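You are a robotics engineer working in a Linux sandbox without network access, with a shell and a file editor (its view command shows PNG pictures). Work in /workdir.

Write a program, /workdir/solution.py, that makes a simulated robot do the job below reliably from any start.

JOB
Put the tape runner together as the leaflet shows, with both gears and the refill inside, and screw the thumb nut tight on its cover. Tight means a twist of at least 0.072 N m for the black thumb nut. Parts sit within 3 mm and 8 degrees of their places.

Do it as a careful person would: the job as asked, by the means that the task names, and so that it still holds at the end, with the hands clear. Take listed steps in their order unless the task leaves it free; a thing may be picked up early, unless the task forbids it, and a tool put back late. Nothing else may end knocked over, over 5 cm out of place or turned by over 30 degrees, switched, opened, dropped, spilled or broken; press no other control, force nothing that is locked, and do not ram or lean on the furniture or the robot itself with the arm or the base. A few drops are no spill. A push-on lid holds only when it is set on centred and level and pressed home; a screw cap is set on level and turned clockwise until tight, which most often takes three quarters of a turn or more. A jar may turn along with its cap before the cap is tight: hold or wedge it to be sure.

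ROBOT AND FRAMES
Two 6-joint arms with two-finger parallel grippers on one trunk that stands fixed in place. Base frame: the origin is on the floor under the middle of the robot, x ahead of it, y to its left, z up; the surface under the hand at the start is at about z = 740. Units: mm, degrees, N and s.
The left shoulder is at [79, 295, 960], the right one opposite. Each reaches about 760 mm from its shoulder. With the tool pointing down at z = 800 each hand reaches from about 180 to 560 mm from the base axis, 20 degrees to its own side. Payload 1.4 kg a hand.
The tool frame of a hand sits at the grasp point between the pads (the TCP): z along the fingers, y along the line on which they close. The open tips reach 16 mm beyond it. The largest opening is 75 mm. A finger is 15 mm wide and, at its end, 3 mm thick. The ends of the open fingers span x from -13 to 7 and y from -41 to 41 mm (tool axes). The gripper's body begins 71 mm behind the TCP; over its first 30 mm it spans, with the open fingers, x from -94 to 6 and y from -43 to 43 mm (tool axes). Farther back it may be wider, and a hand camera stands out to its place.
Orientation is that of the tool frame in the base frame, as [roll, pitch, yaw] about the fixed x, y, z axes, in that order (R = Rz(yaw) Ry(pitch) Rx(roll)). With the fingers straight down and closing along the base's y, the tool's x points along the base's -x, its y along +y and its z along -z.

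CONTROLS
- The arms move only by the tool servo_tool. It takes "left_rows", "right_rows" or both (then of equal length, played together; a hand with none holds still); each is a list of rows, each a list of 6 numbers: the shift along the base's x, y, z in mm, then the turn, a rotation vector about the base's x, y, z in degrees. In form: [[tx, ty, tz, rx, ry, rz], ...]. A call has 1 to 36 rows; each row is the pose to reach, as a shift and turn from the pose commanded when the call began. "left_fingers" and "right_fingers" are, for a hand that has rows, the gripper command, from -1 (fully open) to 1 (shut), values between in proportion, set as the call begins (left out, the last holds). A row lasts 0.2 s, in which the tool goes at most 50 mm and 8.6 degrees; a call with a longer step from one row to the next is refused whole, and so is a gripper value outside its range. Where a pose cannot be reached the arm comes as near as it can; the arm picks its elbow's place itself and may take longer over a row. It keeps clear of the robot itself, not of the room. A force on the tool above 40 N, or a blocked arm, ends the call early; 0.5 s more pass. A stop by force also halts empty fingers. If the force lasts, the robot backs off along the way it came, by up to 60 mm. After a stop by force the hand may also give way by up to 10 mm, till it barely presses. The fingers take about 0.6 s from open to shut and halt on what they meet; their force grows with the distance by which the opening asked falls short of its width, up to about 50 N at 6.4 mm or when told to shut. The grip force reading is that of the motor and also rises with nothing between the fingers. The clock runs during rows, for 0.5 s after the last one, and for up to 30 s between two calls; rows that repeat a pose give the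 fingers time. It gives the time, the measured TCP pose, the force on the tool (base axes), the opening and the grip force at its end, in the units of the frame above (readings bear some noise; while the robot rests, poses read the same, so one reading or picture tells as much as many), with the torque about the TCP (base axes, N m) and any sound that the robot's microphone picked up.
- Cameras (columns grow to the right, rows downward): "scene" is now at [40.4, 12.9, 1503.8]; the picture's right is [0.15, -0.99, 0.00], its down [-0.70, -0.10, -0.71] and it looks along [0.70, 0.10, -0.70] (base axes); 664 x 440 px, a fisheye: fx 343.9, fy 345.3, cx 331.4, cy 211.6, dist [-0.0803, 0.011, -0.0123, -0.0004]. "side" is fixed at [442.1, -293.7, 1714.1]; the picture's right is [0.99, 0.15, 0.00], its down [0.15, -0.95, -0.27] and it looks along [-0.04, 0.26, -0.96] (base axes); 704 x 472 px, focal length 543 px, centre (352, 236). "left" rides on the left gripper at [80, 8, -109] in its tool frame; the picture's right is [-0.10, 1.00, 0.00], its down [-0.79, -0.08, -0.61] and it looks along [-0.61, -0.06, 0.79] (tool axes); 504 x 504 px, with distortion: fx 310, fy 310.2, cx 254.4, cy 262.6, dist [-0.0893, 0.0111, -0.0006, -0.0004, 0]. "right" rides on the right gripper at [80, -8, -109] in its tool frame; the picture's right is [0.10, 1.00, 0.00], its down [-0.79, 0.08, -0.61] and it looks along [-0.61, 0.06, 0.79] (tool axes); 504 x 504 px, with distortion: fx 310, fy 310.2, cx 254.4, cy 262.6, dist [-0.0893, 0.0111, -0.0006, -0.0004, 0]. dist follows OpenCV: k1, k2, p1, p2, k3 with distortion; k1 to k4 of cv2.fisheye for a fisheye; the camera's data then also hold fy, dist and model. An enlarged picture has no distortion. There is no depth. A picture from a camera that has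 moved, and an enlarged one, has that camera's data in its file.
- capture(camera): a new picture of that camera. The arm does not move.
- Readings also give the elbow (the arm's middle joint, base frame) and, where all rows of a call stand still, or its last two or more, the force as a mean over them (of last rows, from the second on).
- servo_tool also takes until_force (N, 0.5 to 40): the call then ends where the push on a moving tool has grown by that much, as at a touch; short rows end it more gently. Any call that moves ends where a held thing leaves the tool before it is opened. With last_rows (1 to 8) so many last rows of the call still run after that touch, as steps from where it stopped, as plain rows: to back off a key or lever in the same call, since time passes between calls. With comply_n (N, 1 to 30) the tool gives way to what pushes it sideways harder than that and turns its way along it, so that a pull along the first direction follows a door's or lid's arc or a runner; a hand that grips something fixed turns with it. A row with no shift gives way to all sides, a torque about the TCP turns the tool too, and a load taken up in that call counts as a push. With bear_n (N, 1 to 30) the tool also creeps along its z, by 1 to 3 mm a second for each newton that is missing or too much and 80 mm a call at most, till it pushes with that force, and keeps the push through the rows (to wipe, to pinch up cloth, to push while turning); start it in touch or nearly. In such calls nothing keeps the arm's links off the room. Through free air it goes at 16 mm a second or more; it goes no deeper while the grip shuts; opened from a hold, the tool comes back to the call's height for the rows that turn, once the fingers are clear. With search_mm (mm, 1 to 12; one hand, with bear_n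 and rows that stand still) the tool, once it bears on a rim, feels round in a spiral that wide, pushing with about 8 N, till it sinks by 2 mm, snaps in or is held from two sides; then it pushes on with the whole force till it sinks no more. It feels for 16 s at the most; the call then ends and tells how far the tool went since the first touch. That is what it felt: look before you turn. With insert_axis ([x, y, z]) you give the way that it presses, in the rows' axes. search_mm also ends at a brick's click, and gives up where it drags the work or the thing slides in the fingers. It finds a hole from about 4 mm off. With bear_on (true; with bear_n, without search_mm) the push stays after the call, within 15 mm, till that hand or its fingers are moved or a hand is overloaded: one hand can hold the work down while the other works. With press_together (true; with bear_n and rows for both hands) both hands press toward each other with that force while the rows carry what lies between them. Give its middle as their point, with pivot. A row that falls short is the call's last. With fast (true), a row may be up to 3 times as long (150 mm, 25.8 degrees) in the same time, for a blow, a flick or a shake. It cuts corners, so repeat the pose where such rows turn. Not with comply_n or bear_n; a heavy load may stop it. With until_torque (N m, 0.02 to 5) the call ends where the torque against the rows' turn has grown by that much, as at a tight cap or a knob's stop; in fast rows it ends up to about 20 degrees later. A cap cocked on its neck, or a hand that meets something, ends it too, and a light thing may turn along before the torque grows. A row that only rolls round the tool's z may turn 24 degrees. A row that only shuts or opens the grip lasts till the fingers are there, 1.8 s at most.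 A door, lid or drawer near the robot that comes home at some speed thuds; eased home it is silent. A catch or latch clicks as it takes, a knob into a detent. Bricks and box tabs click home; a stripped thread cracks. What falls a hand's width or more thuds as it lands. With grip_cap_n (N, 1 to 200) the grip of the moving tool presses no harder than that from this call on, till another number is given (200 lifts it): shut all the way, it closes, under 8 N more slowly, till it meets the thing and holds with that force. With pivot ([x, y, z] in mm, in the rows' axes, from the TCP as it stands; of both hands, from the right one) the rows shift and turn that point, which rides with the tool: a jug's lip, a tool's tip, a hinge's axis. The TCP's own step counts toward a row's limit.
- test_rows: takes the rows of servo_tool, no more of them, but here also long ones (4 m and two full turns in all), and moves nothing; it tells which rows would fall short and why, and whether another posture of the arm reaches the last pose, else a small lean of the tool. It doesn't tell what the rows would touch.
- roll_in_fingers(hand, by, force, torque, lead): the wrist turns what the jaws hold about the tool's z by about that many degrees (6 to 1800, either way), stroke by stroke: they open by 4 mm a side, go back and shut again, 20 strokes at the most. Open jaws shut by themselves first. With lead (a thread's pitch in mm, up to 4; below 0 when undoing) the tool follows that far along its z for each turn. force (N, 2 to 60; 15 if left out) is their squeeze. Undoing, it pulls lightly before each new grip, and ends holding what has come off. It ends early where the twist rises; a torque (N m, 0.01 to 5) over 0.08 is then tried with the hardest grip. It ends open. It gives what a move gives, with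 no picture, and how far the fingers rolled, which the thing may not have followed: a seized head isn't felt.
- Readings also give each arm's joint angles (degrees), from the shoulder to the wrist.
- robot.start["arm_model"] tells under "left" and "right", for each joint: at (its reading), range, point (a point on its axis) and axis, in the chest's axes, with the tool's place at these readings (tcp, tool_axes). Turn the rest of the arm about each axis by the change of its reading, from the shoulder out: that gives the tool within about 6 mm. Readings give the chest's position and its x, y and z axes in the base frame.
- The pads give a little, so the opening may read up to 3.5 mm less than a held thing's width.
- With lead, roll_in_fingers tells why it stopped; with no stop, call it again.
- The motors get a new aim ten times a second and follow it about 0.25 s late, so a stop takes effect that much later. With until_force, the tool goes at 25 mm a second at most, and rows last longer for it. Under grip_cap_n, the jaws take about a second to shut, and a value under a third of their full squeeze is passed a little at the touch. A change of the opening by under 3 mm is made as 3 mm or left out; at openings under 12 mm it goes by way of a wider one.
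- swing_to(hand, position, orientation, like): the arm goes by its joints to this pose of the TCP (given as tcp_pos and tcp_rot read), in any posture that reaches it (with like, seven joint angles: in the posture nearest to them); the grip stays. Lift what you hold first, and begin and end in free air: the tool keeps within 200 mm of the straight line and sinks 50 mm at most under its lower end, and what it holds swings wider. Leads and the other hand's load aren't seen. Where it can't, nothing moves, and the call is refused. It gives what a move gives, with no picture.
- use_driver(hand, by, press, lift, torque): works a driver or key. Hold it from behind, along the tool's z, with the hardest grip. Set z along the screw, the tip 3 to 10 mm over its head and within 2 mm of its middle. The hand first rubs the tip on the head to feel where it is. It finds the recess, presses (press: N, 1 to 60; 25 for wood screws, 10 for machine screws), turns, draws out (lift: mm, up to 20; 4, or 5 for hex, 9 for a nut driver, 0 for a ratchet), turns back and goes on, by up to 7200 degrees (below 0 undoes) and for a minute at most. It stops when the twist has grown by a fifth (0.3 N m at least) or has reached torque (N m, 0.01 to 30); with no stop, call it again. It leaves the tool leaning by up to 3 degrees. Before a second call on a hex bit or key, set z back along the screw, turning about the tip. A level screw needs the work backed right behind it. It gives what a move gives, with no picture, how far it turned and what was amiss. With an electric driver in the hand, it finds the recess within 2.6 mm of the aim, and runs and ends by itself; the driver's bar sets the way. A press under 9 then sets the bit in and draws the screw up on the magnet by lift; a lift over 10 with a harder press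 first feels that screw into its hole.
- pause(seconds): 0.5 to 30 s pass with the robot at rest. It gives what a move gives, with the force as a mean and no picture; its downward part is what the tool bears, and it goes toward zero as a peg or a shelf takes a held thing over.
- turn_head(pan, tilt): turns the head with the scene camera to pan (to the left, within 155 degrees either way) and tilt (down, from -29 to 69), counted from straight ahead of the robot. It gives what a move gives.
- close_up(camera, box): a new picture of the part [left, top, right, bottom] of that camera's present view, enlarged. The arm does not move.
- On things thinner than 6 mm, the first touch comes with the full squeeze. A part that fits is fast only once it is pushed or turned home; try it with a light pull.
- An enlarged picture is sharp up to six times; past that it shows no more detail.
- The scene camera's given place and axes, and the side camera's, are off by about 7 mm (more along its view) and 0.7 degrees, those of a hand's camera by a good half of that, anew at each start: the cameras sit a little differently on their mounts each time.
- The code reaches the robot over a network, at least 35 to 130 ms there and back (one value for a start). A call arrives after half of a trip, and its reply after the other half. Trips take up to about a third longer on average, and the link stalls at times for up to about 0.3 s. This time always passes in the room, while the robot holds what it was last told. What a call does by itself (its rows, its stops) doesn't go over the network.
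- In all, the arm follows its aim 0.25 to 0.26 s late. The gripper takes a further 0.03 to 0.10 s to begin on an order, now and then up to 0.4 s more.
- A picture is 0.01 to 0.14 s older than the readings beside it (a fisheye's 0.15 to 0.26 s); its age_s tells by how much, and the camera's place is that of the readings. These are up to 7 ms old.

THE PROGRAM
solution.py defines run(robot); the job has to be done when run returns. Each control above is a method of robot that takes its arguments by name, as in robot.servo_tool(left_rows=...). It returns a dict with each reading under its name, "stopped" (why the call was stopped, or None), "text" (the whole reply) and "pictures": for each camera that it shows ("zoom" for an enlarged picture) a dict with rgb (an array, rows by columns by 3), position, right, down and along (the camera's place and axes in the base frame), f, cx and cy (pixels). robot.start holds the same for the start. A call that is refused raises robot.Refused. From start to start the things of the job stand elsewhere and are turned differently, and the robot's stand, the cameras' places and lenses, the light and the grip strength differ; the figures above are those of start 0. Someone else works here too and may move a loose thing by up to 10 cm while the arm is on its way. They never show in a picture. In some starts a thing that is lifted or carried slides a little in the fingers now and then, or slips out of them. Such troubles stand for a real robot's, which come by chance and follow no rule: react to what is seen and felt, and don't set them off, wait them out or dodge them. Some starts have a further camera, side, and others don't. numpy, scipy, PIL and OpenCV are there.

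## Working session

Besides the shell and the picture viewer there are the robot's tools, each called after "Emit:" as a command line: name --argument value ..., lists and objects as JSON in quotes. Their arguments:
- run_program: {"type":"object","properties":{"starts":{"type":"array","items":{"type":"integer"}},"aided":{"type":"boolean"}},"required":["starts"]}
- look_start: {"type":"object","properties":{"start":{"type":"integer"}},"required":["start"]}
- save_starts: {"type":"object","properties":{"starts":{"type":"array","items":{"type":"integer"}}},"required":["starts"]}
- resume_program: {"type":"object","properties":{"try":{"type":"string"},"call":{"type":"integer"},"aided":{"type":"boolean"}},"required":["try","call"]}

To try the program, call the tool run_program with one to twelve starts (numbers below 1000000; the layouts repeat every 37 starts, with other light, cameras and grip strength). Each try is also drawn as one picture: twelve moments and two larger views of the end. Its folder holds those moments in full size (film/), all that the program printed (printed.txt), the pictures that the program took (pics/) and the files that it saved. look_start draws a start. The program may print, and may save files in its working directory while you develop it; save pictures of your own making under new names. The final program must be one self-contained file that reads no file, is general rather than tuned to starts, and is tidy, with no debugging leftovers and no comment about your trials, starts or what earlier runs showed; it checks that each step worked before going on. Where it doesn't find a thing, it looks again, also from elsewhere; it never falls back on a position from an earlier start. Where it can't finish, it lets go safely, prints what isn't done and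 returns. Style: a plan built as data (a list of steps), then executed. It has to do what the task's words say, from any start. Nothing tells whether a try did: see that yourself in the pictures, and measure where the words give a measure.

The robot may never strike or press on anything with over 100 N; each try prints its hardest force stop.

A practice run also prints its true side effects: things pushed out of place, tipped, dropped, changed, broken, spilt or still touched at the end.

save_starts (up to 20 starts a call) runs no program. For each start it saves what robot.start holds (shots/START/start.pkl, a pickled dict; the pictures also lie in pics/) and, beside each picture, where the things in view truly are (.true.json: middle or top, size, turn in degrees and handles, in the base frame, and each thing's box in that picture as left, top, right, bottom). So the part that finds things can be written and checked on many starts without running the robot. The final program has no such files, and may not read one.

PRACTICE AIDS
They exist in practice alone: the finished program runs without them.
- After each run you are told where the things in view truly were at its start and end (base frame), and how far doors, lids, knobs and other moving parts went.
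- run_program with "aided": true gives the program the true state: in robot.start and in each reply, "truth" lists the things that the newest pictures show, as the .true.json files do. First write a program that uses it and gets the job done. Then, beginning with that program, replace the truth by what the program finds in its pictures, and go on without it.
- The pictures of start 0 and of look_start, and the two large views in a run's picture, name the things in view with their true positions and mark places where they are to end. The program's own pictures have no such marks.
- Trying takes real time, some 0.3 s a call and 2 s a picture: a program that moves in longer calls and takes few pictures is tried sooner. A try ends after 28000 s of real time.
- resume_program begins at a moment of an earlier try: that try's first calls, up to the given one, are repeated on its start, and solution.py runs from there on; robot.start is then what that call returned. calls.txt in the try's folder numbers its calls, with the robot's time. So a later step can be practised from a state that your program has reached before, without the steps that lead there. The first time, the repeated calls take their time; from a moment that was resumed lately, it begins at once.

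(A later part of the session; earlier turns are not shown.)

```bash
cd /workdir; cat src/p1_geometry.py src/p2_*.py src/p3_*.py
```

```text
"""Put the tape runner together: red gear, blue gear, refill, cover, thumb nut.

The head camera finds the parts.  Each arm calibrates itself against the shell, so that
poses are kept in one level frame that is tied to the shell.  Hand cameras measure the
parts, lying or held, by fitting edge models.  Units are mm, degrees and N.
"""
import itertools
from dataclasses import dataclass, field

import cv2
import numpy as np
from scipy.optimize import least_squares
from scipy.spatial.transform import Rotation


class Trouble(Exception):
    """An action did not work out, and the step has to be tried again."""


# ----------------------------------------------------------------------------- geometry

def cos_sin(angle):
    return np.cos(np.radians(angle)), np.sin(np.radians(angle))


def rot_x(angle):
    c, s = cos_sin(angle)
    return np.array([[1, 0, 0], [0, c, -s], [0, s, c]])


def rot_y(angle):
    c, s = cos_sin(angle)
    return np.array([[c, 0, s], [0, 1, 0], [-s, 0, c]])


def rot_z(angle):
    c, s = cos_sin(angle)
    return np.array([[c, -s, 0], [s, c, 0], [0, 0, 1]])


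def pose(rotation=np.eye(3), at=(0, 0, 0)):
    matrix = np.eye(4)
    matrix[:3, :3], matrix[:3, 3] = rotation, at
    return matrix


def invert(frame):
    return pose(frame[:3, :3].T, -frame[:3, :3].T @ frame[:3, 3])


def apply(frame, points):
    return np.asarray(points, float) @ frame[:3, :3].T + frame[:3, 3]


def moved(frame, shift=(0, 0, 0), turn=(0, 0, 0)):
    """The frame shifted, and turned about its own origin, in the outer axes."""
    return pose(Rotation.from_rotvec(turn, degrees=True).as_matrix() @ frame[:3, :3], frame[:3, 3] + shift)


def raised(frame, height):
    return pose(frame[:3, :3], frame[:3, 3] + [0, 0, height])


def difference(goal, frame):
    """Shift and rotation vector that take the frame to the goal."""
    turn = Rotation.from_matrix(goal[:3, :3] @ frame[:3, :3].T).as_rotvec(degrees=True)
    return np.r_[goal[:3, 3] - frame[:3, 3], turn]


def tilt_of(frame):
    return np.degrees(np.arccos(np.clip(frame[2, 2], -1, 1)))


def bearing(vector):
    return np.degrees(np.arctan2(vector[1], vector[0]))


# -------------------------------------------------------------------------------- parts

# An edge is known by the colour mix that is higher on its inner side; "any" has no sign.
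MIXES = {"red": (1, -1, 0), "blue": (-1, 0, 1), "teal": (-1, .6, .4), "yellow": (0, 1, -1),
         "white": (0, 0, 1), "black": (-.2, -.8, 0), "light": (.33, .34, .33),
         "dim": (-.33, -.34, -.33), "any": (.33, .34, .33)}
MIX_INDEX = {None: -1, **{name: index for index, name in enumerate(MIXES)}}
MIX_WEIGHTS = np.array(list(MIXES.values()), np.float32)
IS_HUE = np.abs(MIX_WEIGHTS.sum(1)) < .1


def arc(x, radius, count, start=0, end=360):
    """Points and outward normals of an arc about (x, 0)."""
    normals = np.column_stack(cos_sin(start + (end - start) * (np.arange(count) + .5) / count))
    return np.c_[normals * radius + [x, 0], normals]


def teardrop(back, length, nose, count, reach=None):
    """Outline round two circles; with reach, it is open and its sides end at that share."""
    angle = np.degrees(np.arccos((back - nose) / length))
    pieces = [arc(0, back, 3 * count, angle, 360 - angle)]
    if reach is None:
        pieces.append(arc(length, nose, 2 * count, -angle, angle))
    share = (reach or 1) * (np.arange(2 * count)[:, None] + .5) / (2 * count)
    for normal in (np.array(cos_sin(angle)), np.array(cos_sin(-angle))):
        points = (1 - share) * back * normal + share * (nose * normal + [length, 0])
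        pieces.append(np.c_[points, np.tile(normal, (2 * count, 1))])
    return np.vstack(pieces)


def bar(start, end, half_width, count):
    return np.array([[x, side * half_width, 0, side] for side in (1, -1) for x in np.linspace(start, end, count)])


def rim(outline, z, near, far, teeth=0):
    """Edge samples: point, normal, tangent, mix on the near and the far side, half a tooth pitch."""
    return np.array([[x, y, z, nx, ny, 0, -ny, nx, 0, MIX_INDEX[near], MIX_INDEX[far], teeth]
                     for x, y, nx, ny in outline])


@dataclass(eq=False)
class Part:
    """The origin lies in the underside, on the main bore; x points to the nose."""
    name: str
    colour: str
    rims: list                # edges that are fixed to the part
    solids: list              # (x, radius, length, end radius, bottom, top)
    flanks: list = field(default_factory=list)  # (x, radius, bottom, top, mix) of upright cylinders
    round: bool = True
    grip_width: float = 0
    grip_floor: float = 0     # the finger tips stay above this height on the part
    grip_force: float = 20
    grip_skews: tuple = (0,)  # turns of the fingers from square across an oblong part
    seat: tuple = (0, 0, 0)   # its place on the shell
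    guide: float = 0          # height over the seat at which it first meets a stud or hub

    @property
    def radius(self):
        return self.solids[0][1]

    @property
    def height(self):
        return max(solid[5] for solid in self.solids)

    def shell_points(self):
        """For each solid, points round its bottom and top."""
        for x, radius, length, end, bottom, top in self.solids:
            ring = np.vstack([arc(x, radius, 20), arc(x + length, end, 12)])[:, :2]
            yield np.vstack([np.c_[ring, np.full(len(ring), z)] for z in (bottom, top)])

    def points(self):
        return np.vstack(list(self.shell_points()))

    def middle(self):
        points = self.points()
        return (points.min(0) + points.max(0)) / 2

    def span(self):
        return np.ptp(self.points()[:, 0])

    def distance(self, points):
        """Signed distance of points, given in the part's frame, from its solids."""
        gaps = []
        for x, radius, length, end, bottom, top in self.solids:
            along, across = points[..., 0] - x, np.abs(points[..., 1])
            taper = (radius - end) / length if length else 0
            foot = np.clip(along - across * taper / np.sqrt(1 - taper ** 2), 0, length)
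            sideways = np.hypot(along - foot, across) - (radius - taper * foot)
            gaps.append(np.maximum(sideways, np.maximum(bottom - points[..., 2], points[..., 2] - top)))
        return np.min(gaps, 0)

    def edges(self, eye):
        """The edge samples that are in sight from the eye, and the mix of each."""
        rows = list(self.rims)
        for x, radius, bottom, top, mix in self.flanks:
            sight = eye[:2] - [x, 0]
            spread = np.degrees(np.arccos(min(1, radius / np.hypot(*sight))))
            for c, s in (cos_sin(bearing(sight) + spread), cos_sin(bearing(sight) - spread)):
                rows.append([[x + radius * c, radius * s, z, c, s, 0, 0, 0, 1, MIX_INDEX[mix], MIX_INDEX[mix], 0]
                             for z in np.linspace(bottom, top, 6)])
        rows = np.vstack(rows)
        rays = eye - rows[:, :3]
        mixes = np.where((rays * rows[:, 3:6]).sum(1) > 0, rows[:, 9], rows[:, 10]).astype(int)
        rays /= np.linalg.norm(rays, axis=1, keepdims=True)
        probes = rays[:, None] * np.geomspace(1, 40, 28)[:, None]
        seen = (mixes >= 0) & (self.distance(rows[:, None, :3] + probes).min(1) > -.15)
        backed = self.distance(rows[:, None, :3] - probes).min(1) < -.1
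        mixes[backed & (mixes == MIX_INDEX[self.colour])] = MIX_INDEX["any"]
        return rows[seen], mixes[seen]


def gear(name, colour, radius, hub, bore, **details):
    rims = [rim(arc(0, radius, 80), 0, colour, None, 1), rim(arc(0, radius, 80), 3, None, colour, 1),
            rim(arc(0, bore, 40), 14, "dim", "dim"), rim(arc(0, hub, 30), 12.8, "any", "any"),
            rim(arc(0, hub - 1.2, 24), 14, "any", "any"), rim(arc(0, hub, 24), 3, "any", None)]
    solids = [(0, radius, 0, radius, 0, 3), (0, hub, 0, hub, 3, 12.8), (0, hub - 1.2, 0, hub - 1.2, 3, 14)]
    return Part(name, colour, rims, solids, [(0, hub, 4, 12, "any")], grip_width=2 * hub, grip_floor=5, **details)


SHELL = Part(
    "shell", "black",
    [rim(teardrop(27, 70.2, 12.96, 14), 0, "black", None), rim(teardrop(27, 70.2, 12.96, 14), 2.46, None, "black"),
     rim(teardrop(24.47, 70.2, 10.54, 12, .85), 7.2, "any", "black"),
     rim(teardrop(23.11, 70.2, 9.18, 12, .85), 7.2, "any", "any"),
     rim(arc(31.15, 2.2, 20), 15.2, "light", "light"), rim(arc(0, 3, 24), 19.6, "light", None)],
    [(0, 27, 70.2, 12.96, 0, 2.46), (0, 24.47, 62, 12, 2, 7.2), (0, 3, 0, 3, 2, 19.6), (0, 2.5, 0, 2.5, 19, 27.4),
     (31.15, 2.2, 0, 2.2, 2, 15.2)],
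    [(0, 2.55, 22, 25, "light"), (0, 3, 9, 17.5, "any"), (31.15, 2.2, 8, 13, "any")], round=False)
RED_GEAR = gear("red gear", "red", 19.5, 7, 3.5, seat=(0, 0, 2.5), guide=25)
BLUE_GEAR = gear("blue gear", "blue", 12.6, 6, 2.7, seat=(31, 0, 2.5), guide=14.5)
REFILL = Part(
    "refill", "yellow",
    [rim(arc(0, 18.41, 70), 10, "any", "yellow"), rim(arc(0, 18.41, 40, 85, 300), 1.5, "yellow", None),
     rim(arc(0, 9.77, 44), 10, "white", "white"), rim(arc(0, 7.56, 36), 10, "dim", "dim"),
     rim(arc(31, 10.87, 44), 10, "any", "yellow"), rim(arc(31, 8.76, 40), 10, "white", "white"),
     rim(arc(31, 6.56, 32), 10, "dim", "dim"), rim(arc(86.07, 3.62, 24), 9.84, "black", "black"),
     rim(bar(46, 79, 2.12, 14), 10, "any", "white")],
    [(0, 18.41, 0, 18.41, 0, 10), (31, 10.87, 0, 10.87, 0, 10), (44, 3.6, 42, 3.6, 0, 9.8)],
    round=False, grip_width=36.8, grip_floor=3.5, grip_skews=(0, 10, -10, 25, 40), seat=(0, 0, 5.5), guide=11)
COVER = Part(
    "cover", "teal",
    [rim(teardrop(27, 70.3, 12.8, 18), 17.7, "any", "teal"), rim(teardrop(27.05, 70.3, 13, 18, .78), 0, "teal", None),
     rim(arc(0, 3.6, 30), 17.7, "any", "any")],
    [(0, 27, 70.3, 12.8, 15.7, 17.7), (0, 27, 44, 18, 0, 17.7)],
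    round=False, grip_width=54, grip_floor=7, grip_skews=(0, 8, -8, 25, -25, 42, -42), seat=(0, 0, 2.5), guide=9.5)
NUT = Part(
    "thumb nut", "black",
    [rim(arc(0, 11, 70), 10, None, "black", .8), rim(arc(0, 11, 70), 0, "black", None, .8),
     rim(arc(0, 3.4, 24), 10, "any", "any"), rim(arc(0, 2.8, 24), 9.4, None, "any"),
     rim(arc(0, 6.9, 40), 10, "any", "any"), rim(arc(0, 10.7, 60), 10, "any", None)],
    [(0, 11, 0, 11, 0, 10)], [(0, 11, 1, 9, "black")],
    grip_width=22, grip_floor=2.5, seat=(0, 0, 20.2), guide=7.2)

BOARD_TOP, BOARD_THICKNESS = 749, 9
BOARD_MIDDLE, BOARD_HALF = np.array([24, -35]), np.array([250, 130])  # in the shell's frame
LEAFLET_FOOT = 150                                                     # along the shell's y


# ------------------------------------------------------------------------------- vision

def camera_pose(data):
    return pose(np.column_stack([data["right"], data["down"], data["along"]]), data["position"])


def raw_pixels(lens, camera, points):
    """Where points show in a camera's plain, distorted picture."""
    seen = apply(invert(camera), points)
    plane = seen[:, :2] / np.maximum(seen[:, 2:], 1)
    radius = np.linalg.norm(plane, axis=1, keepdims=True) + 1e-9
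    k = lens.get("dist", (0, 0, 0, 0))
    if lens.get("model") == "fisheye":
        angle = np.arctan(radius)
        plane *= angle / radius * (1 + sum(k[i] * angle ** (2 * i + 2) for i in range(4)))
    else:
        plane *= 1 + k[0] * radius ** 2 + k[1] * radius ** 4
    return plane * [lens["f"], lens.get("fy", lens["f"])] + [lens["cx"], lens["cy"]]


def box_round(lens, camera, points):
    """A square box inside the plain picture that holds the points."""
    pixels, size = raw_pixels(lens, camera, points), np.array(lens["rgb"].shape[1::-1])
    side = int(np.clip(np.ptp(pixels, axis=0).max(), size[0] / 6, size.min()))
    corner = np.clip((pixels.min(0) + pixels.max(0) - side) / 2, 0, size - side).astype(int)
    return [int(value) for value in (*corner, *(corner + side))]


def logarithm(colours):
    """Colours on a scale where differences between channels do not depend on the light."""
    return 100 * np.log(colours + 12)


class Picture:
    """An enlarged picture, with its camera's pose and a mask of what is hidden."""

    def __init__(self, data, camera):
        self.camera, self.f, self.centre = camera, data["f"], np.array([data["cx"], data["cy"]])
        self.plain = cv2.GaussianBlur(data["rgb"].astype(np.float32), (0, 0), .8)
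        self.size = np.array(self.plain.shape[1::-1])
        self.hidden = np.zeros(self.plain.shape[:2], np.uint8)

    def project(self, points):
        seen = apply(invert(self.camera), points)
        return seen[..., :2] / np.maximum(seen[..., 2:], 1) * self.f + self.centre

    def sample(self, grid):
        return cv2.remap(self.plain, grid.astype(np.float32), None, cv2.INTER_LINEAR, borderMode=cv2.BORDER_REPLICATE)

    def hide(self, hulls, margin=1.2):
        """Leave out of all fits what lies behind these convex point sets."""
        for points in hulls:
            outline = cv2.convexHull(np.clip(self.project(points), -2e4, 2e4).astype(np.int32))
            depth = apply(invert(self.camera), points)[:, 2].max()
            cv2.fillConvexPoly(self.hidden, outline, 1)
            cv2.polylines(self.hidden, [outline], True, 1, max(1, int(2 * margin * self.f / depth)))
        return self


class Outline:
    """The visible edge samples of a part at some pose, as they lie in a picture."""

    def __init__(self, part, picture, place, faint=True):
        rows, mixes = part.edges(apply(invert(place), picture.camera[:3, 3]))
        pixels = picture.project(apply(place, rows[:, :3]))
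        keep = ((pixels > 4) & (pixels < picture.size - 5)).all(1) & (faint | (mixes != MIX_INDEX["any"]))
        keep[keep] = picture.hidden[pixels[keep, 1].astype(int), pixels[keep, 0].astype(int)] == 0
        rows, self.mixes, self.pixels = rows[keep], mixes[keep], pixels[keep]
        self.picture, self.points, self.share = picture, rows[:, :3], keep.mean()
        outward, along = (100 * (picture.project(apply(place, self.points + .01 * rows[:, k:k + 3])) - self.pixels)
                          for k in (3, 6))
        scale = np.linalg.norm(along, axis=1, keepdims=True)
        self.tangents = along / scale
        self.normals = self.tangents[:, ::-1] * [1, -1]
        self.normals *= np.sign((outward * self.normals).sum(1, keepdims=True))
        self.teeth = rows[:, 11:] * scale

    def match(self, reach, by_hue=False):
        """For each sample, how far along its normal the picture's edge lies, and how clear it is."""
        step = max(1, reach / 14)
        count = int(np.ceil(reach / step)) + 2
        offsets = np.arange(-count, count + 1) * step
        spread = self.tangents * np.where(self.teeth > 0, self.teeth, 2)
        grid = (self.pixels[:, None, None] + self.normals[:, None, None] * offsets[:, None, None]
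                + spread[:, None, None] * np.linspace(-1, 1, 9)[:, None]).reshape(len(spread), -1, 2)
        colours = self.picture.sample(grid)
        if by_hue:
            colours = np.where(IS_HUE[self.mixes, None, None], logarithm(colours), colours)
        values = np.einsum("ijk,ik->ij", colours, MIX_WEIGHTS[self.mixes]).reshape(len(spread), -1, 9)
        values = np.where(self.teeth > 0, values.max(2), values.mean(2))
        drop = values[:, :-2] - values[:, 2:]
        drop = np.where(self.mixes[:, None] == MIX_INDEX["any"], np.abs(drop), drop)
        before, here, after, offsets = drop[:, :-2], drop[:, 1:-1], drop[:, 2:], offsets[2:-2]
        peaks = np.where((here >= before) & (here >= after), here, 0)
        best = np.arange(len(spread)), np.argmax(peaks * np.exp(-.5 * (offsets / (.8 * reach)) ** 2), 1)
        bend = np.minimum(before[best] - 2 * here[best] + after[best], -1e-6)
        fine = np.clip(.5 * (before[best] - after[best]) / bend, -.6, .6)
        return offsets[best[1]] + fine * step, np.clip((peaks[best] - 3) / 12, 0, 1)


def align(part, picture, place, reach, turns=(0,)):
    """Shift the part across the view, and turn it, to where its colours agree best."""
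    soft = cv2.GaussianBlur(picture.plain, (0, 0), 2)
    mixed = np.where(IS_HUE, logarithm(soft) @ MIX_WEIGHTS.T, soft @ MIX_WEIGHTS.T)
    depth = apply(invert(picture.camera), place[:3, 3])[2]
    steps = np.arange(-int(reach * picture.f / depth / 4), int(reach * picture.f / depth / 4) + 1) * 4
    shifts = np.stack(np.meshgrid(steps, steps), -1).reshape(-1, 1, 2)
    best_score, best = -np.inf, place
    for turn in turns:
        turned = place @ pose(rot_z(turn))
        outline = Outline(part, picture, turned, faint=False)
        if len(outline.pixels) < 20:
            continue
        some = slice(None, None, max(1, len(outline.pixels) // 80))
        sides = []
        for side in (-4, 4):
            at = np.clip((outline.pixels + side * outline.normals)[some].astype(int) + shifts, 0, picture.size - 1)
            sides.append(mixed[at[..., 1], at[..., 0], outline.mixes[some]])
        scores = np.clip(sides[0] - sides[1], -25, 40).mean(1)
        if scores.max() > best_score:
            shift = picture.camera[:3, :2] @ shifts[scores.argmax(), 0] * depth / picture.f
            best_score, best = scores.max(), moved(turned, shift)
    return best


def refine(part, picture, place, prior, doubt, reaches=(20, 14, 10, 6, 6, 4, 3, 3)):
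    """Fit the part's pose to the picture's edges.  Doubt is the prior's spread: sideways,
    in height, in tilt and in yaw.  Returns the pose and the share of edges that were met."""
    stiffness = 1 / np.array(doubt, float)[[0, 0, 1, 2, 2, 3]] ** 2
    for reach in reaches:
        outline = Outline(part, picture, place, faint=reach < 5)
        if len(outline.pixels) < 20:
            return prior, 0
        offsets, clarity = outline.match(reach, by_hue=reach >= 5)
        found = outline.pixels + outline.normals * offsets[:, None]
        worth = np.where(outline.mixes == MIX_INDEX["any"], .25, 1)
        for narrowing in (1, .7, .5, .4, .35):
            points = apply(place, outline.points)
            seen = apply(invert(picture.camera), points)
            slope = np.c_[outline.normals, -(outline.normals * seen[:, :2]).sum(1) / seen[:, 2]]
            slope = (slope * picture.f / seen[:, 2:]) @ picture.camera[:3, :3].T
            jacobian = np.c_[slope, np.radians(np.cross(points - place[:3, 3], slope))]
            misses = ((found - picture.project(points)) * outline.normals).sum(1)
            weights = worth * clarity / (1 + (misses / (reach * narrowing + .3)) ** 2) ** 2 / (reach + 1) ** 2 * 4
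            step = np.linalg.solve(jacobian.T @ (jacobian * weights[:, None]) + np.diag(stiffness),
                                   jacobian.T @ (weights * misses) + stiffness * difference(prior, place))
            place = moved(place, step[:3], step[3:])
    return place, float(np.average(clarity * (np.abs(misses) < 1.5), weights=worth))


def search(part, picture, guesses, reach, doubt, turns=(0,)):
    """The best fit that grows from any of the guessed poses."""
    fits = []
    for guess in guesses:
        start = align(part, picture, guess, reach, turns)
        fits.append(refine(part, picture, start, pose(start[:3, :3], guess[:3, 3]), doubt))
    return max(fits, key=lambda fit: fit[1])


def standing_out(logs, colour):
    """A map that is high where the picture has a part's colour."""
    r, g, b = np.moveaxis(logs, -1, 0)
    return {"red": r - np.maximum(g, b), "blue": b - np.maximum(r, g), "teal": np.minimum(g, b) - r,
            "yellow": 2 * np.minimum(r, g) - r - b, "black": -np.maximum(np.maximum(r, g), b)}[colour]


def blobs(top_view, part, allowed, count):
    """Cells of a top view, 1 mm each, where a patch of the part's colour and size lies."""
    reach = int(part.radius * 1.3 + 10)
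    radii = np.hypot(*np.mgrid[-reach:reach + 1, -reach:reach + 1])
    inner, outer = radii < .85 * part.radius, (radii > 1.3 * part.radius + 2) & (radii <= reach)
    kernel = (inner / inner.sum() - outer / outer.sum()).astype(np.float32)
    score = np.where(allowed, cv2.filter2D(standing_out(top_view, part.colour), -1, kernel), 0)
    cells, least = [], max(8, .4 * score.max())
    while len(cells) < count and score.max() > least:
        row, column = np.unravel_index(score.argmax(), score.shape)
        cells.append((row, column))
        cv2.circle(score, (int(column), int(row)), int(2.2 * part.radius), 0, -1)
    return cells


def finger_tip(picture, expected):
    """The pixel at the top of the dark finger whose flank passes the expected points."""
    grey = picture.plain.mean(2)
    on_finger = np.clip(picture.project(expected), 0, picture.size - 1).astype(int)
    shade = grey[on_finger[:, 1], on_finger[:, 0]]
    dark, backdrop = shade.min(), np.median(grey[:len(grey) // 6])
    if backdrop < 1.5 * dark:
        return None
    _, labels = cv2.connectedComponents((grey < dark + .45 * (backdrop - dark)).astype(np.uint8))
    column, row = on_finger[shade.argmin()]
    rows, columns = np.nonzero(labels == labels[row, column])
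    top = rows <= rows.min() + .2 * picture.f / 140
    return np.array([columns[top].mean(), rows.min() - .5]) if rows.min() > 2 else None
```

```bash
cd /workdir; cat src/p4_*.py src/p5_*.py
```

```text
# --------------------------------------------------------------------------------- arms

DOWN = np.diag([-1., 1., -1.])
TOOL_OFFSET = np.array([44, 0, 166.3])
UPPER_ARM, FOREARM, WRIST = 264, np.array([245, 0, 60]), np.array([0, 0, -74])
LOWEST, HIGHEST = np.array([-100, -60, 24, -85, 20, -116]), np.array([100, 100, 142, 85, 160, 116])
PARKED = np.array([-43, 7, 115, 58, 90, 0])
OPEN = 75


def forward(side, q):
    """Tool pose at the six joint angles; side is 1 for the left arm and -1 for the right."""
    swing, pitch = rot_z(-side * q[0]), rot_y(q[1] + q[2] + q[3] - 180)
    wrist = [20, 0, 0] + rot_y(q[1]) @ [0, 0, UPPER_ARM] + rot_y(q[1] + q[2] - 90) @ FOREARM + pitch @ WRIST
    rotation = swing @ pitch @ rot_x(side * (q[4] - 90)) @ rot_z(side * q[5]) @ DOWN
    return pose(rotation, [60, 300 * side, 960] + swing @ wrist + rotation @ TOOL_OFFSET)


def inverse(side, goal):
    """Joint angles for a tool pose, or None beyond the arm's length."""
    wrist = goal[:3, 3] - goal[:3, :3] @ TOOL_OFFSET - [60, 300 * side, 960]
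    swing = bearing(wrist)
    local = rot_z(-swing) @ goal[:3, :3] @ DOWN
    roll, pitch = np.degrees(np.arcsin(np.clip(-local[1, 2], -1, 1))), bearing(local[[2, 0], 2])
    out, _, up = [np.hypot(*wrist[:2]) - 20, 0, wrist[2]] - rot_y(pitch) @ WRIST
    forearm = np.linalg.norm(FOREARM)
    cosine = (out ** 2 + up ** 2 - UPPER_ARM ** 2 - forearm ** 2) / (2 * UPPER_ARM * forearm)
    if abs(cosine) > 1:
        return None
    bend = np.arccos(cosine)
    shoulder = bearing([up, out]) - bearing([UPPER_ARM + forearm * cosine, forearm * np.sin(bend)])
    elbow = np.degrees(bend) + bearing(FOREARM[::2])
    return np.array([-side * swing, shoulder, elbow, pitch + 180 - shoulder - elbow, 90 + side * roll,
                     side * bearing(local[1, [1, 0]])])


def finger_hulls(width):
    """Convex pieces of both fingers, in the tool's frame."""
    sections = ((16, -4.5, 7, 3), (-2, -19.5, 7, 5.5), (-40, -50, 7, 24))  # z, x from, x to, thickness
    return [np.array([[x, side * (width / 2 + y), z] for z, back, front, thickness in pair
                      for x in (back, front) for y in (0, thickness)])
            for side in (1, -1) for pair in (sections[:2], sections[1:])]


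def hand_points(width):
    """Corners of the fingers, the gripper's body and the camera, in the tool's frame."""
    body = itertools.product((-94, -44, 6), (-43, 0, 43), (-71, -130))
    camera = itertools.product((60, 100), (-30, 0, 30), (-92, -128))
    return np.vstack(finger_hulls(width) + [list(body), list(camera)])


class Link:
    """The robot's controls, with the newest readings."""

    def __init__(self, robot):
        self.robot, self.readings = robot, robot.start

    def call(self, control, **arguments):
        try:
            reply = getattr(self.robot, control)(**arguments)
        except self.robot.Refused as refusal:
            raise Trouble(f"{control} was refused: {refusal}") from refusal
        if "left_tcp_pos" in reply:
            self.readings = reply
        return reply

    def close_up(self, camera, box):
        return self.call("close_up", camera=camera, box=box)["pictures"]["zoom"]


class Arm:
    """One arm.  Its poses are true ones: the readings, corrected by the calibration."""

    def __init__(self, link, name):
        self.link, self.name, self.side = link, name, 1 if name == "left" else -1
        self.lens = link.readings["pictures"][name]
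        self.drawn_mount = invert(self.read_pose()) @ camera_pose(self.lens)
        self.adopt(np.zeros(18))
        self.parked = False
        self.load = None  # (part, its pose in the tool's frame) while something is held

    def adopt(self, errors):
        """Take on joint zero errors and the errors of the camera's mount and of the base."""
        self.zero = errors[:6]
        self.mount = moved(self.drawn_mount, errors[6:9], errors[9:12])
        shoulder = pose(at=(60, 300 * self.side, 960))
        self.base = moved(shoulder, errors[12:15], errors[15:18]) @ invert(shoulder)

    def reading(self, name):
        return np.array(self.link.readings[f"{self.name}_{name}"])

    def read_pose(self):
        return pose(Rotation.from_euler("xyz", self.reading("tcp_rot"), degrees=True).as_matrix(),
                    self.reading("tcp_pos"))

    def joints(self):
        q = inverse(self.side, self.read_pose())
        return self.reading("joint angles")[[0, 1, 3, 4, 5, 6]] if q is None else q

    def tool(self, q=None):
        return self.base @ forward(self.side, (self.joints() if q is None else q) + self.zero)

    def solve(self, goal):
        q = inverse(self.side, invert(self.base) @ goal)
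        if q is None or (q - self.zero < LOWEST).any() or (q - self.zero > HIGHEST).any():
            return None
        return q - self.zero

    def strain(self, goal):
        """How near a pose takes the joints to their ends; infinite if it cannot be taken."""
        q = self.solve(goal)
        if q is None or apply(goal, self.mount[:3, 3])[0] < 165:
            return np.inf
        margin = np.minimum(q - LOWEST, HIGHEST - q) / [1, 1, 1.3, 1, 1, .8]
        return np.inf if margin.min() < 4 else (np.maximum(0, 2 - margin / 10) ** 2).sum()

    def azimuth(self, point):
        return bearing(np.array(point[:2]) - [60, 300 * self.side])

    def rows(self, path):
        start = self.read_pose()
        return [difference(forward(self.side, q), start).tolist() for q in path]

    def servo(self, rows, fingers=None, **options):
        if fingers is not None:
            options[f"{self.name}_fingers"] = float(1 - 2 * min(fingers, OPEN) / OPEN)
        reply = self.link.call("servo_tool", **{f"{self.name}_rows": rows}, **options)
        if self.load and fingers is None and self.reading("width") < self.load[0].grip_width - 6:
            raise Trouble(f"the {self.load[0].name} slipped out of the fingers")
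        return reply

    def follow(self, waypoints, step=30):
        """Go through joint waypoints in rows of limited length."""
        path, q = [], self.joints()
        for waypoint in waypoints:
            gap = difference(forward(self.side, waypoint), forward(self.side, q))
            count = int(max(np.linalg.norm(gap[:3]) / step, np.linalg.norm(gap[3:]) / 7,
                            np.abs(waypoint - q).max() / 9)) + 1
            path += list(np.linspace(q, waypoint, count + 1)[1:])
            q = waypoint
        for first in range(0, len(path), 18):
            rows = self.rows(path[first:first + 18])
            reply = self.servo(rows + rows[-1:] * (first + 18 >= len(path)))
            if reply["stopped"]:
                raise Trouble(f"the {self.name} arm was stopped: {reply['stopped']}")
        if np.linalg.norm(difference(self.tool(q), self.tool())[:3]) > 25:
            raise Trouble(f"the {self.name} arm fell short")

    def route(self, goal, start, level=False):
        """Waypoints that take the TCP straight to the goal; if level, nothing dips on the way."""
        end = self.solve(goal)
        if end is None:
            raise Trouble(f"a pose is beyond the {self.name} arm's reach")
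        first = self.tool(start)
        points = hand_points(self.reading("width"))
        if self.load:
            points = np.vstack([points, apply(self.load[1], self.load[0].points())])
        floor = min(apply(frame, points)[:, 2].min() for frame in (first, goal))
        waypoints = []
        for share in np.linspace(0, 1, 2 + int(max(np.abs(end - start).max() / 6.5,
                                                   np.linalg.norm(goal[:3, 3] - first[:3, 3]) / 28)))[1:]:
            blend = start + share * (end - start)
            frame = pose(self.tool(blend)[:3, :3], first[:3, 3] + share * (goal[:3, 3] - first[:3, 3]))
            q = self.solve(raised(frame, level * max(0, floor - apply(frame, points)[:, 2].min())))
            waypoints.append(blend if q is None else q)
        return waypoints

    def gate(self, q):
        """The drawn-in posture from which the arm comes out of, or goes back to, its parking place."""
        return np.r_[np.clip(q[0], PARKED[0], 15), PARKED[1:]]

    def way_to(self, goal):
        if not self.parked or self.solve(goal) is None:
            return self.route(goal, self.joints(), level=True)
        gate = self.gate(self.solve(goal))
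        return [gate] + self.route(goal, gate, level=True)

    def can_take(self, *goals):
        """Whether the robot agrees that the arm gets to these poses, clear of its own body."""
        path = self.way_to(goals[0])
        for goal in goals[1:]:
            path += self.route(goal, path[-1])
        path = path[::-(1 + len(path) // 34)][::-1]
        return "fall short" not in self.link.call("test_rows", **{f"{self.name}_rows": self.rows(path)})["text"]

    def travel(self, goal):
        path, self.parked = self.way_to(goal), False
        self.follow(path)

    def slide(self, goal, step=10):
        self.follow(self.route(goal, self.joints()), step)

    def rise(self, height):
        """Go straight up till the fingers and their load are at least this high over the board."""
        points = apply(self.load[1], self.load[0].points()) if self.load else hand_points(OPEN)
        for _ in range(3):
            missing = BOARD_TOP + height - apply(self.tool(), points)[:, 2].min()
            if missing > 1:
                lifts = [moved(self.tool(), rot_z(self.azimuth(self.tool()[:3, 3])) @ [-back, 0, missing + 5])
                         for back in (0, 3, 8, 20, 40)]
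                self.slide(next((lift for lift in lifts if self.solve(lift) is not None), lifts[0]), 15)

    def park(self):
        if not self.parked:
            self.rise(45)
            gate = self.gate(self.joints())
            self.follow(self.route(self.tool(gate), self.joints(), level=True) + [PARKED], 40)
            self.parked = True

    def nudge(self, step, **options):
        """One small move of the command: a shift and a rotation vector."""
        q = inverse(self.side, invert(self.base) @ moved(self.tool(), step[:3], step[3:]))
        if q is None:
            raise Trouble(f"the {self.name} arm is at the end of its reach")
        return self.servo(self.rows([q - self.zero]), **options)

    def settle(self, goal, sideways=.8, upright=1.2, tries=6):
        """Work off what the joints' friction leaves between the tool and the goal."""
        for _ in range(tries):
            gap = difference(goal, self.tool())
            if np.hypot(*gap[:2]) < sideways and abs(gap[2]) < upright and np.linalg.norm(gap[3:]) < .9:
                break
            self.nudge(np.clip(.85 * gap, -5, 5))
        return difference(goal, self.tool())

    def open(self, width=OPEN):
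        self.load = None
        self.servo([[0] * 6], fingers=width)

    def shut(self, force):
        self.servo([[0] * 6] * 2, fingers=0, grip_cap_n=force)
        return self.reading("width")

    def picture(self, points, margin=0):
        """An enlarged picture of these points and a margin round them, with the fingers masked."""
        camera = self.tool() @ self.mount
        points = np.vstack([points + camera[:3, :2] @ [margin * k, margin * k] for k in (1, -1)])
        data = self.link.close_up(self.name, box_round(self.lens, camera, points))
        fingers = [apply(self.tool(), hull) for hull in finger_hulls(self.reading("width"))]
        return Picture(data, self.tool() @ self.mount).hide(fingers)

    def viewpoints(self, target, spin=0, roll=0, lean=5, clearance=45):
        """Tool poses, the best first, from which the camera has the target in front of the fingers."""
        options = []
        for more, height in itertools.product((0, 10, 20, 30, -15), (0, 30, 70)):
            rotation = rot_z(self.azimuth(target)) @ rot_y(-lean - more) @ rot_x(roll) @ rot_z(spin) @ DOWN
            z = BOARD_TOP + clearance + height - (hand_points(OPEN) @ rotation[2]).min()
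            offset = rotation @ self.mount[:3, 3]
            for row in (-.3, 0):
                ray = rotation @ self.mount[:3, :3] @ [0, row, 1]
                if ray[2] < -.42:
                    frame = pose(rotation, target + ray * (z + offset[2] - target[2]) / ray[2] - offset)
                    options.append((self.strain(frame) + abs(more) / 12 + height / 30 + 2 * row, len(options), frame))
        return [frame for cost, _, frame in sorted(options) if np.isfinite(cost)]

    def go_to_see(self, target, **manner):
        for frame in self.viewpoints(target, **manner)[:4]:
            if self.can_take(frame):
                self.travel(frame)
                return True
        return False


# -------------------------------------------------------------------------- calibration

CALIBRATION_VIEWS = (dict(lean=10, clearance=70), dict(spin=-85, clearance=55), dict(spin=-45, lean=20, roll=18),
                     dict(lean=32), dict(spin=45, lean=20, roll=-18), dict(spin=85), dict(lean=12))
SPARE_VIEWS = (dict(spin=-25, lean=25), dict(spin=25, lean=25), dict(spin=-60, lean=10, clearance=70),
               dict(spin=60, lean=10, clearance=70))
ERROR_SPREAD = np.array([.5, 1, 1, 4, 3, 3] + [5] * 3 + [.4] * 3 + [20] * 3 + [.6, .6, 3])


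def tip_point(side, width):
    return np.array([7, side * (width / 2 + 1.8), 16])


def solve_errors(arm, shell, sightings, tips):
    """Give the arm the errors that best explain its sightings of the shell and of its finger tips."""
    middle = pose(at=(20, 0, 10))

    def misses(errors):
        arm.adopt(errors)
        parts = [errors / ERROR_SPREAD]
        for q, seen in sightings:
            parts.append(difference(arm.tool(q) @ arm.mount @ seen @ middle, shell @ middle) / np.repeat([.6, .25], 3))
        for point, ray in tips:
            seen = apply(invert(arm.mount), point)
            parts.append((seen[:2] - ray * seen[2]) / .15)
        return np.concatenate(parts)

    result = least_squares(misses, np.zeros(18), loss="soft_l1", x_scale=ERROR_SPREAD)
    return np.sqrt(np.mean(misses(result.x)[18:] ** 2))


def sight_tips(arm):
    """Rays to the tips of the open fingers, in the camera's frame."""
    tips = []
    for side in (1, -1):
        point = tip_point(side, arm.reading("width"))
        picture = arm.picture(apply(arm.tool(), [point]), 22)
        flank = [point + [-4, across, -down] for across in np.arange(-6, 7, 1.5) for down in (8, 12)]
        pixel = finger_tip(picture, apply(arm.tool(), flank))
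        if pixel is not None and np.linalg.norm(pixel - picture.project(apply(arm.tool(), point))) < picture.f / 25:
            tips.append((point, (pixel - picture.centre) / picture.f))
    return tips


def calibrate(arm, shell):
    """Look at the shell from several sides and work out the arm's and the camera's errors."""
    sightings, tips, misfit = [], [], np.inf
    for index, manner in enumerate(CALIBRATION_VIEWS + SPARE_VIEWS):
        if index >= len(CALIBRATION_VIEWS) and len(sightings) >= 6 and len(tips) == 2 and misfit < 1.5:
            break
        if not arm.go_to_see(apply(shell, SHELL.middle()), **manner):
            continue
        reach = 50 if not sightings else 25 if len(sightings) < 3 else 12
        picture = arm.picture(apply(shell, SHELL.points()), reach)
        guesses = [moved(shell, picture.camera[:3, 2] * depth) for depth in (0, -reach / 3, reach / 3)]
        place, quality = search(SHELL, picture, guesses, reach, (40, 40, 10, 10), (-6, -3, 0, 3, 6))
        if quality < .5:
            continue
        sightings.append((arm.joints(), invert(picture.camera) @ place))
        if len(tips) < 2 and len(sightings) >= 4:
            tips = sight_tips(arm)
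        misfit = solve_errors(arm, shell, sightings, tips)
    if len(sightings) < 4 or misfit > 3:
        raise Trouble(f"the {arm.name} arm could not be calibrated")
```

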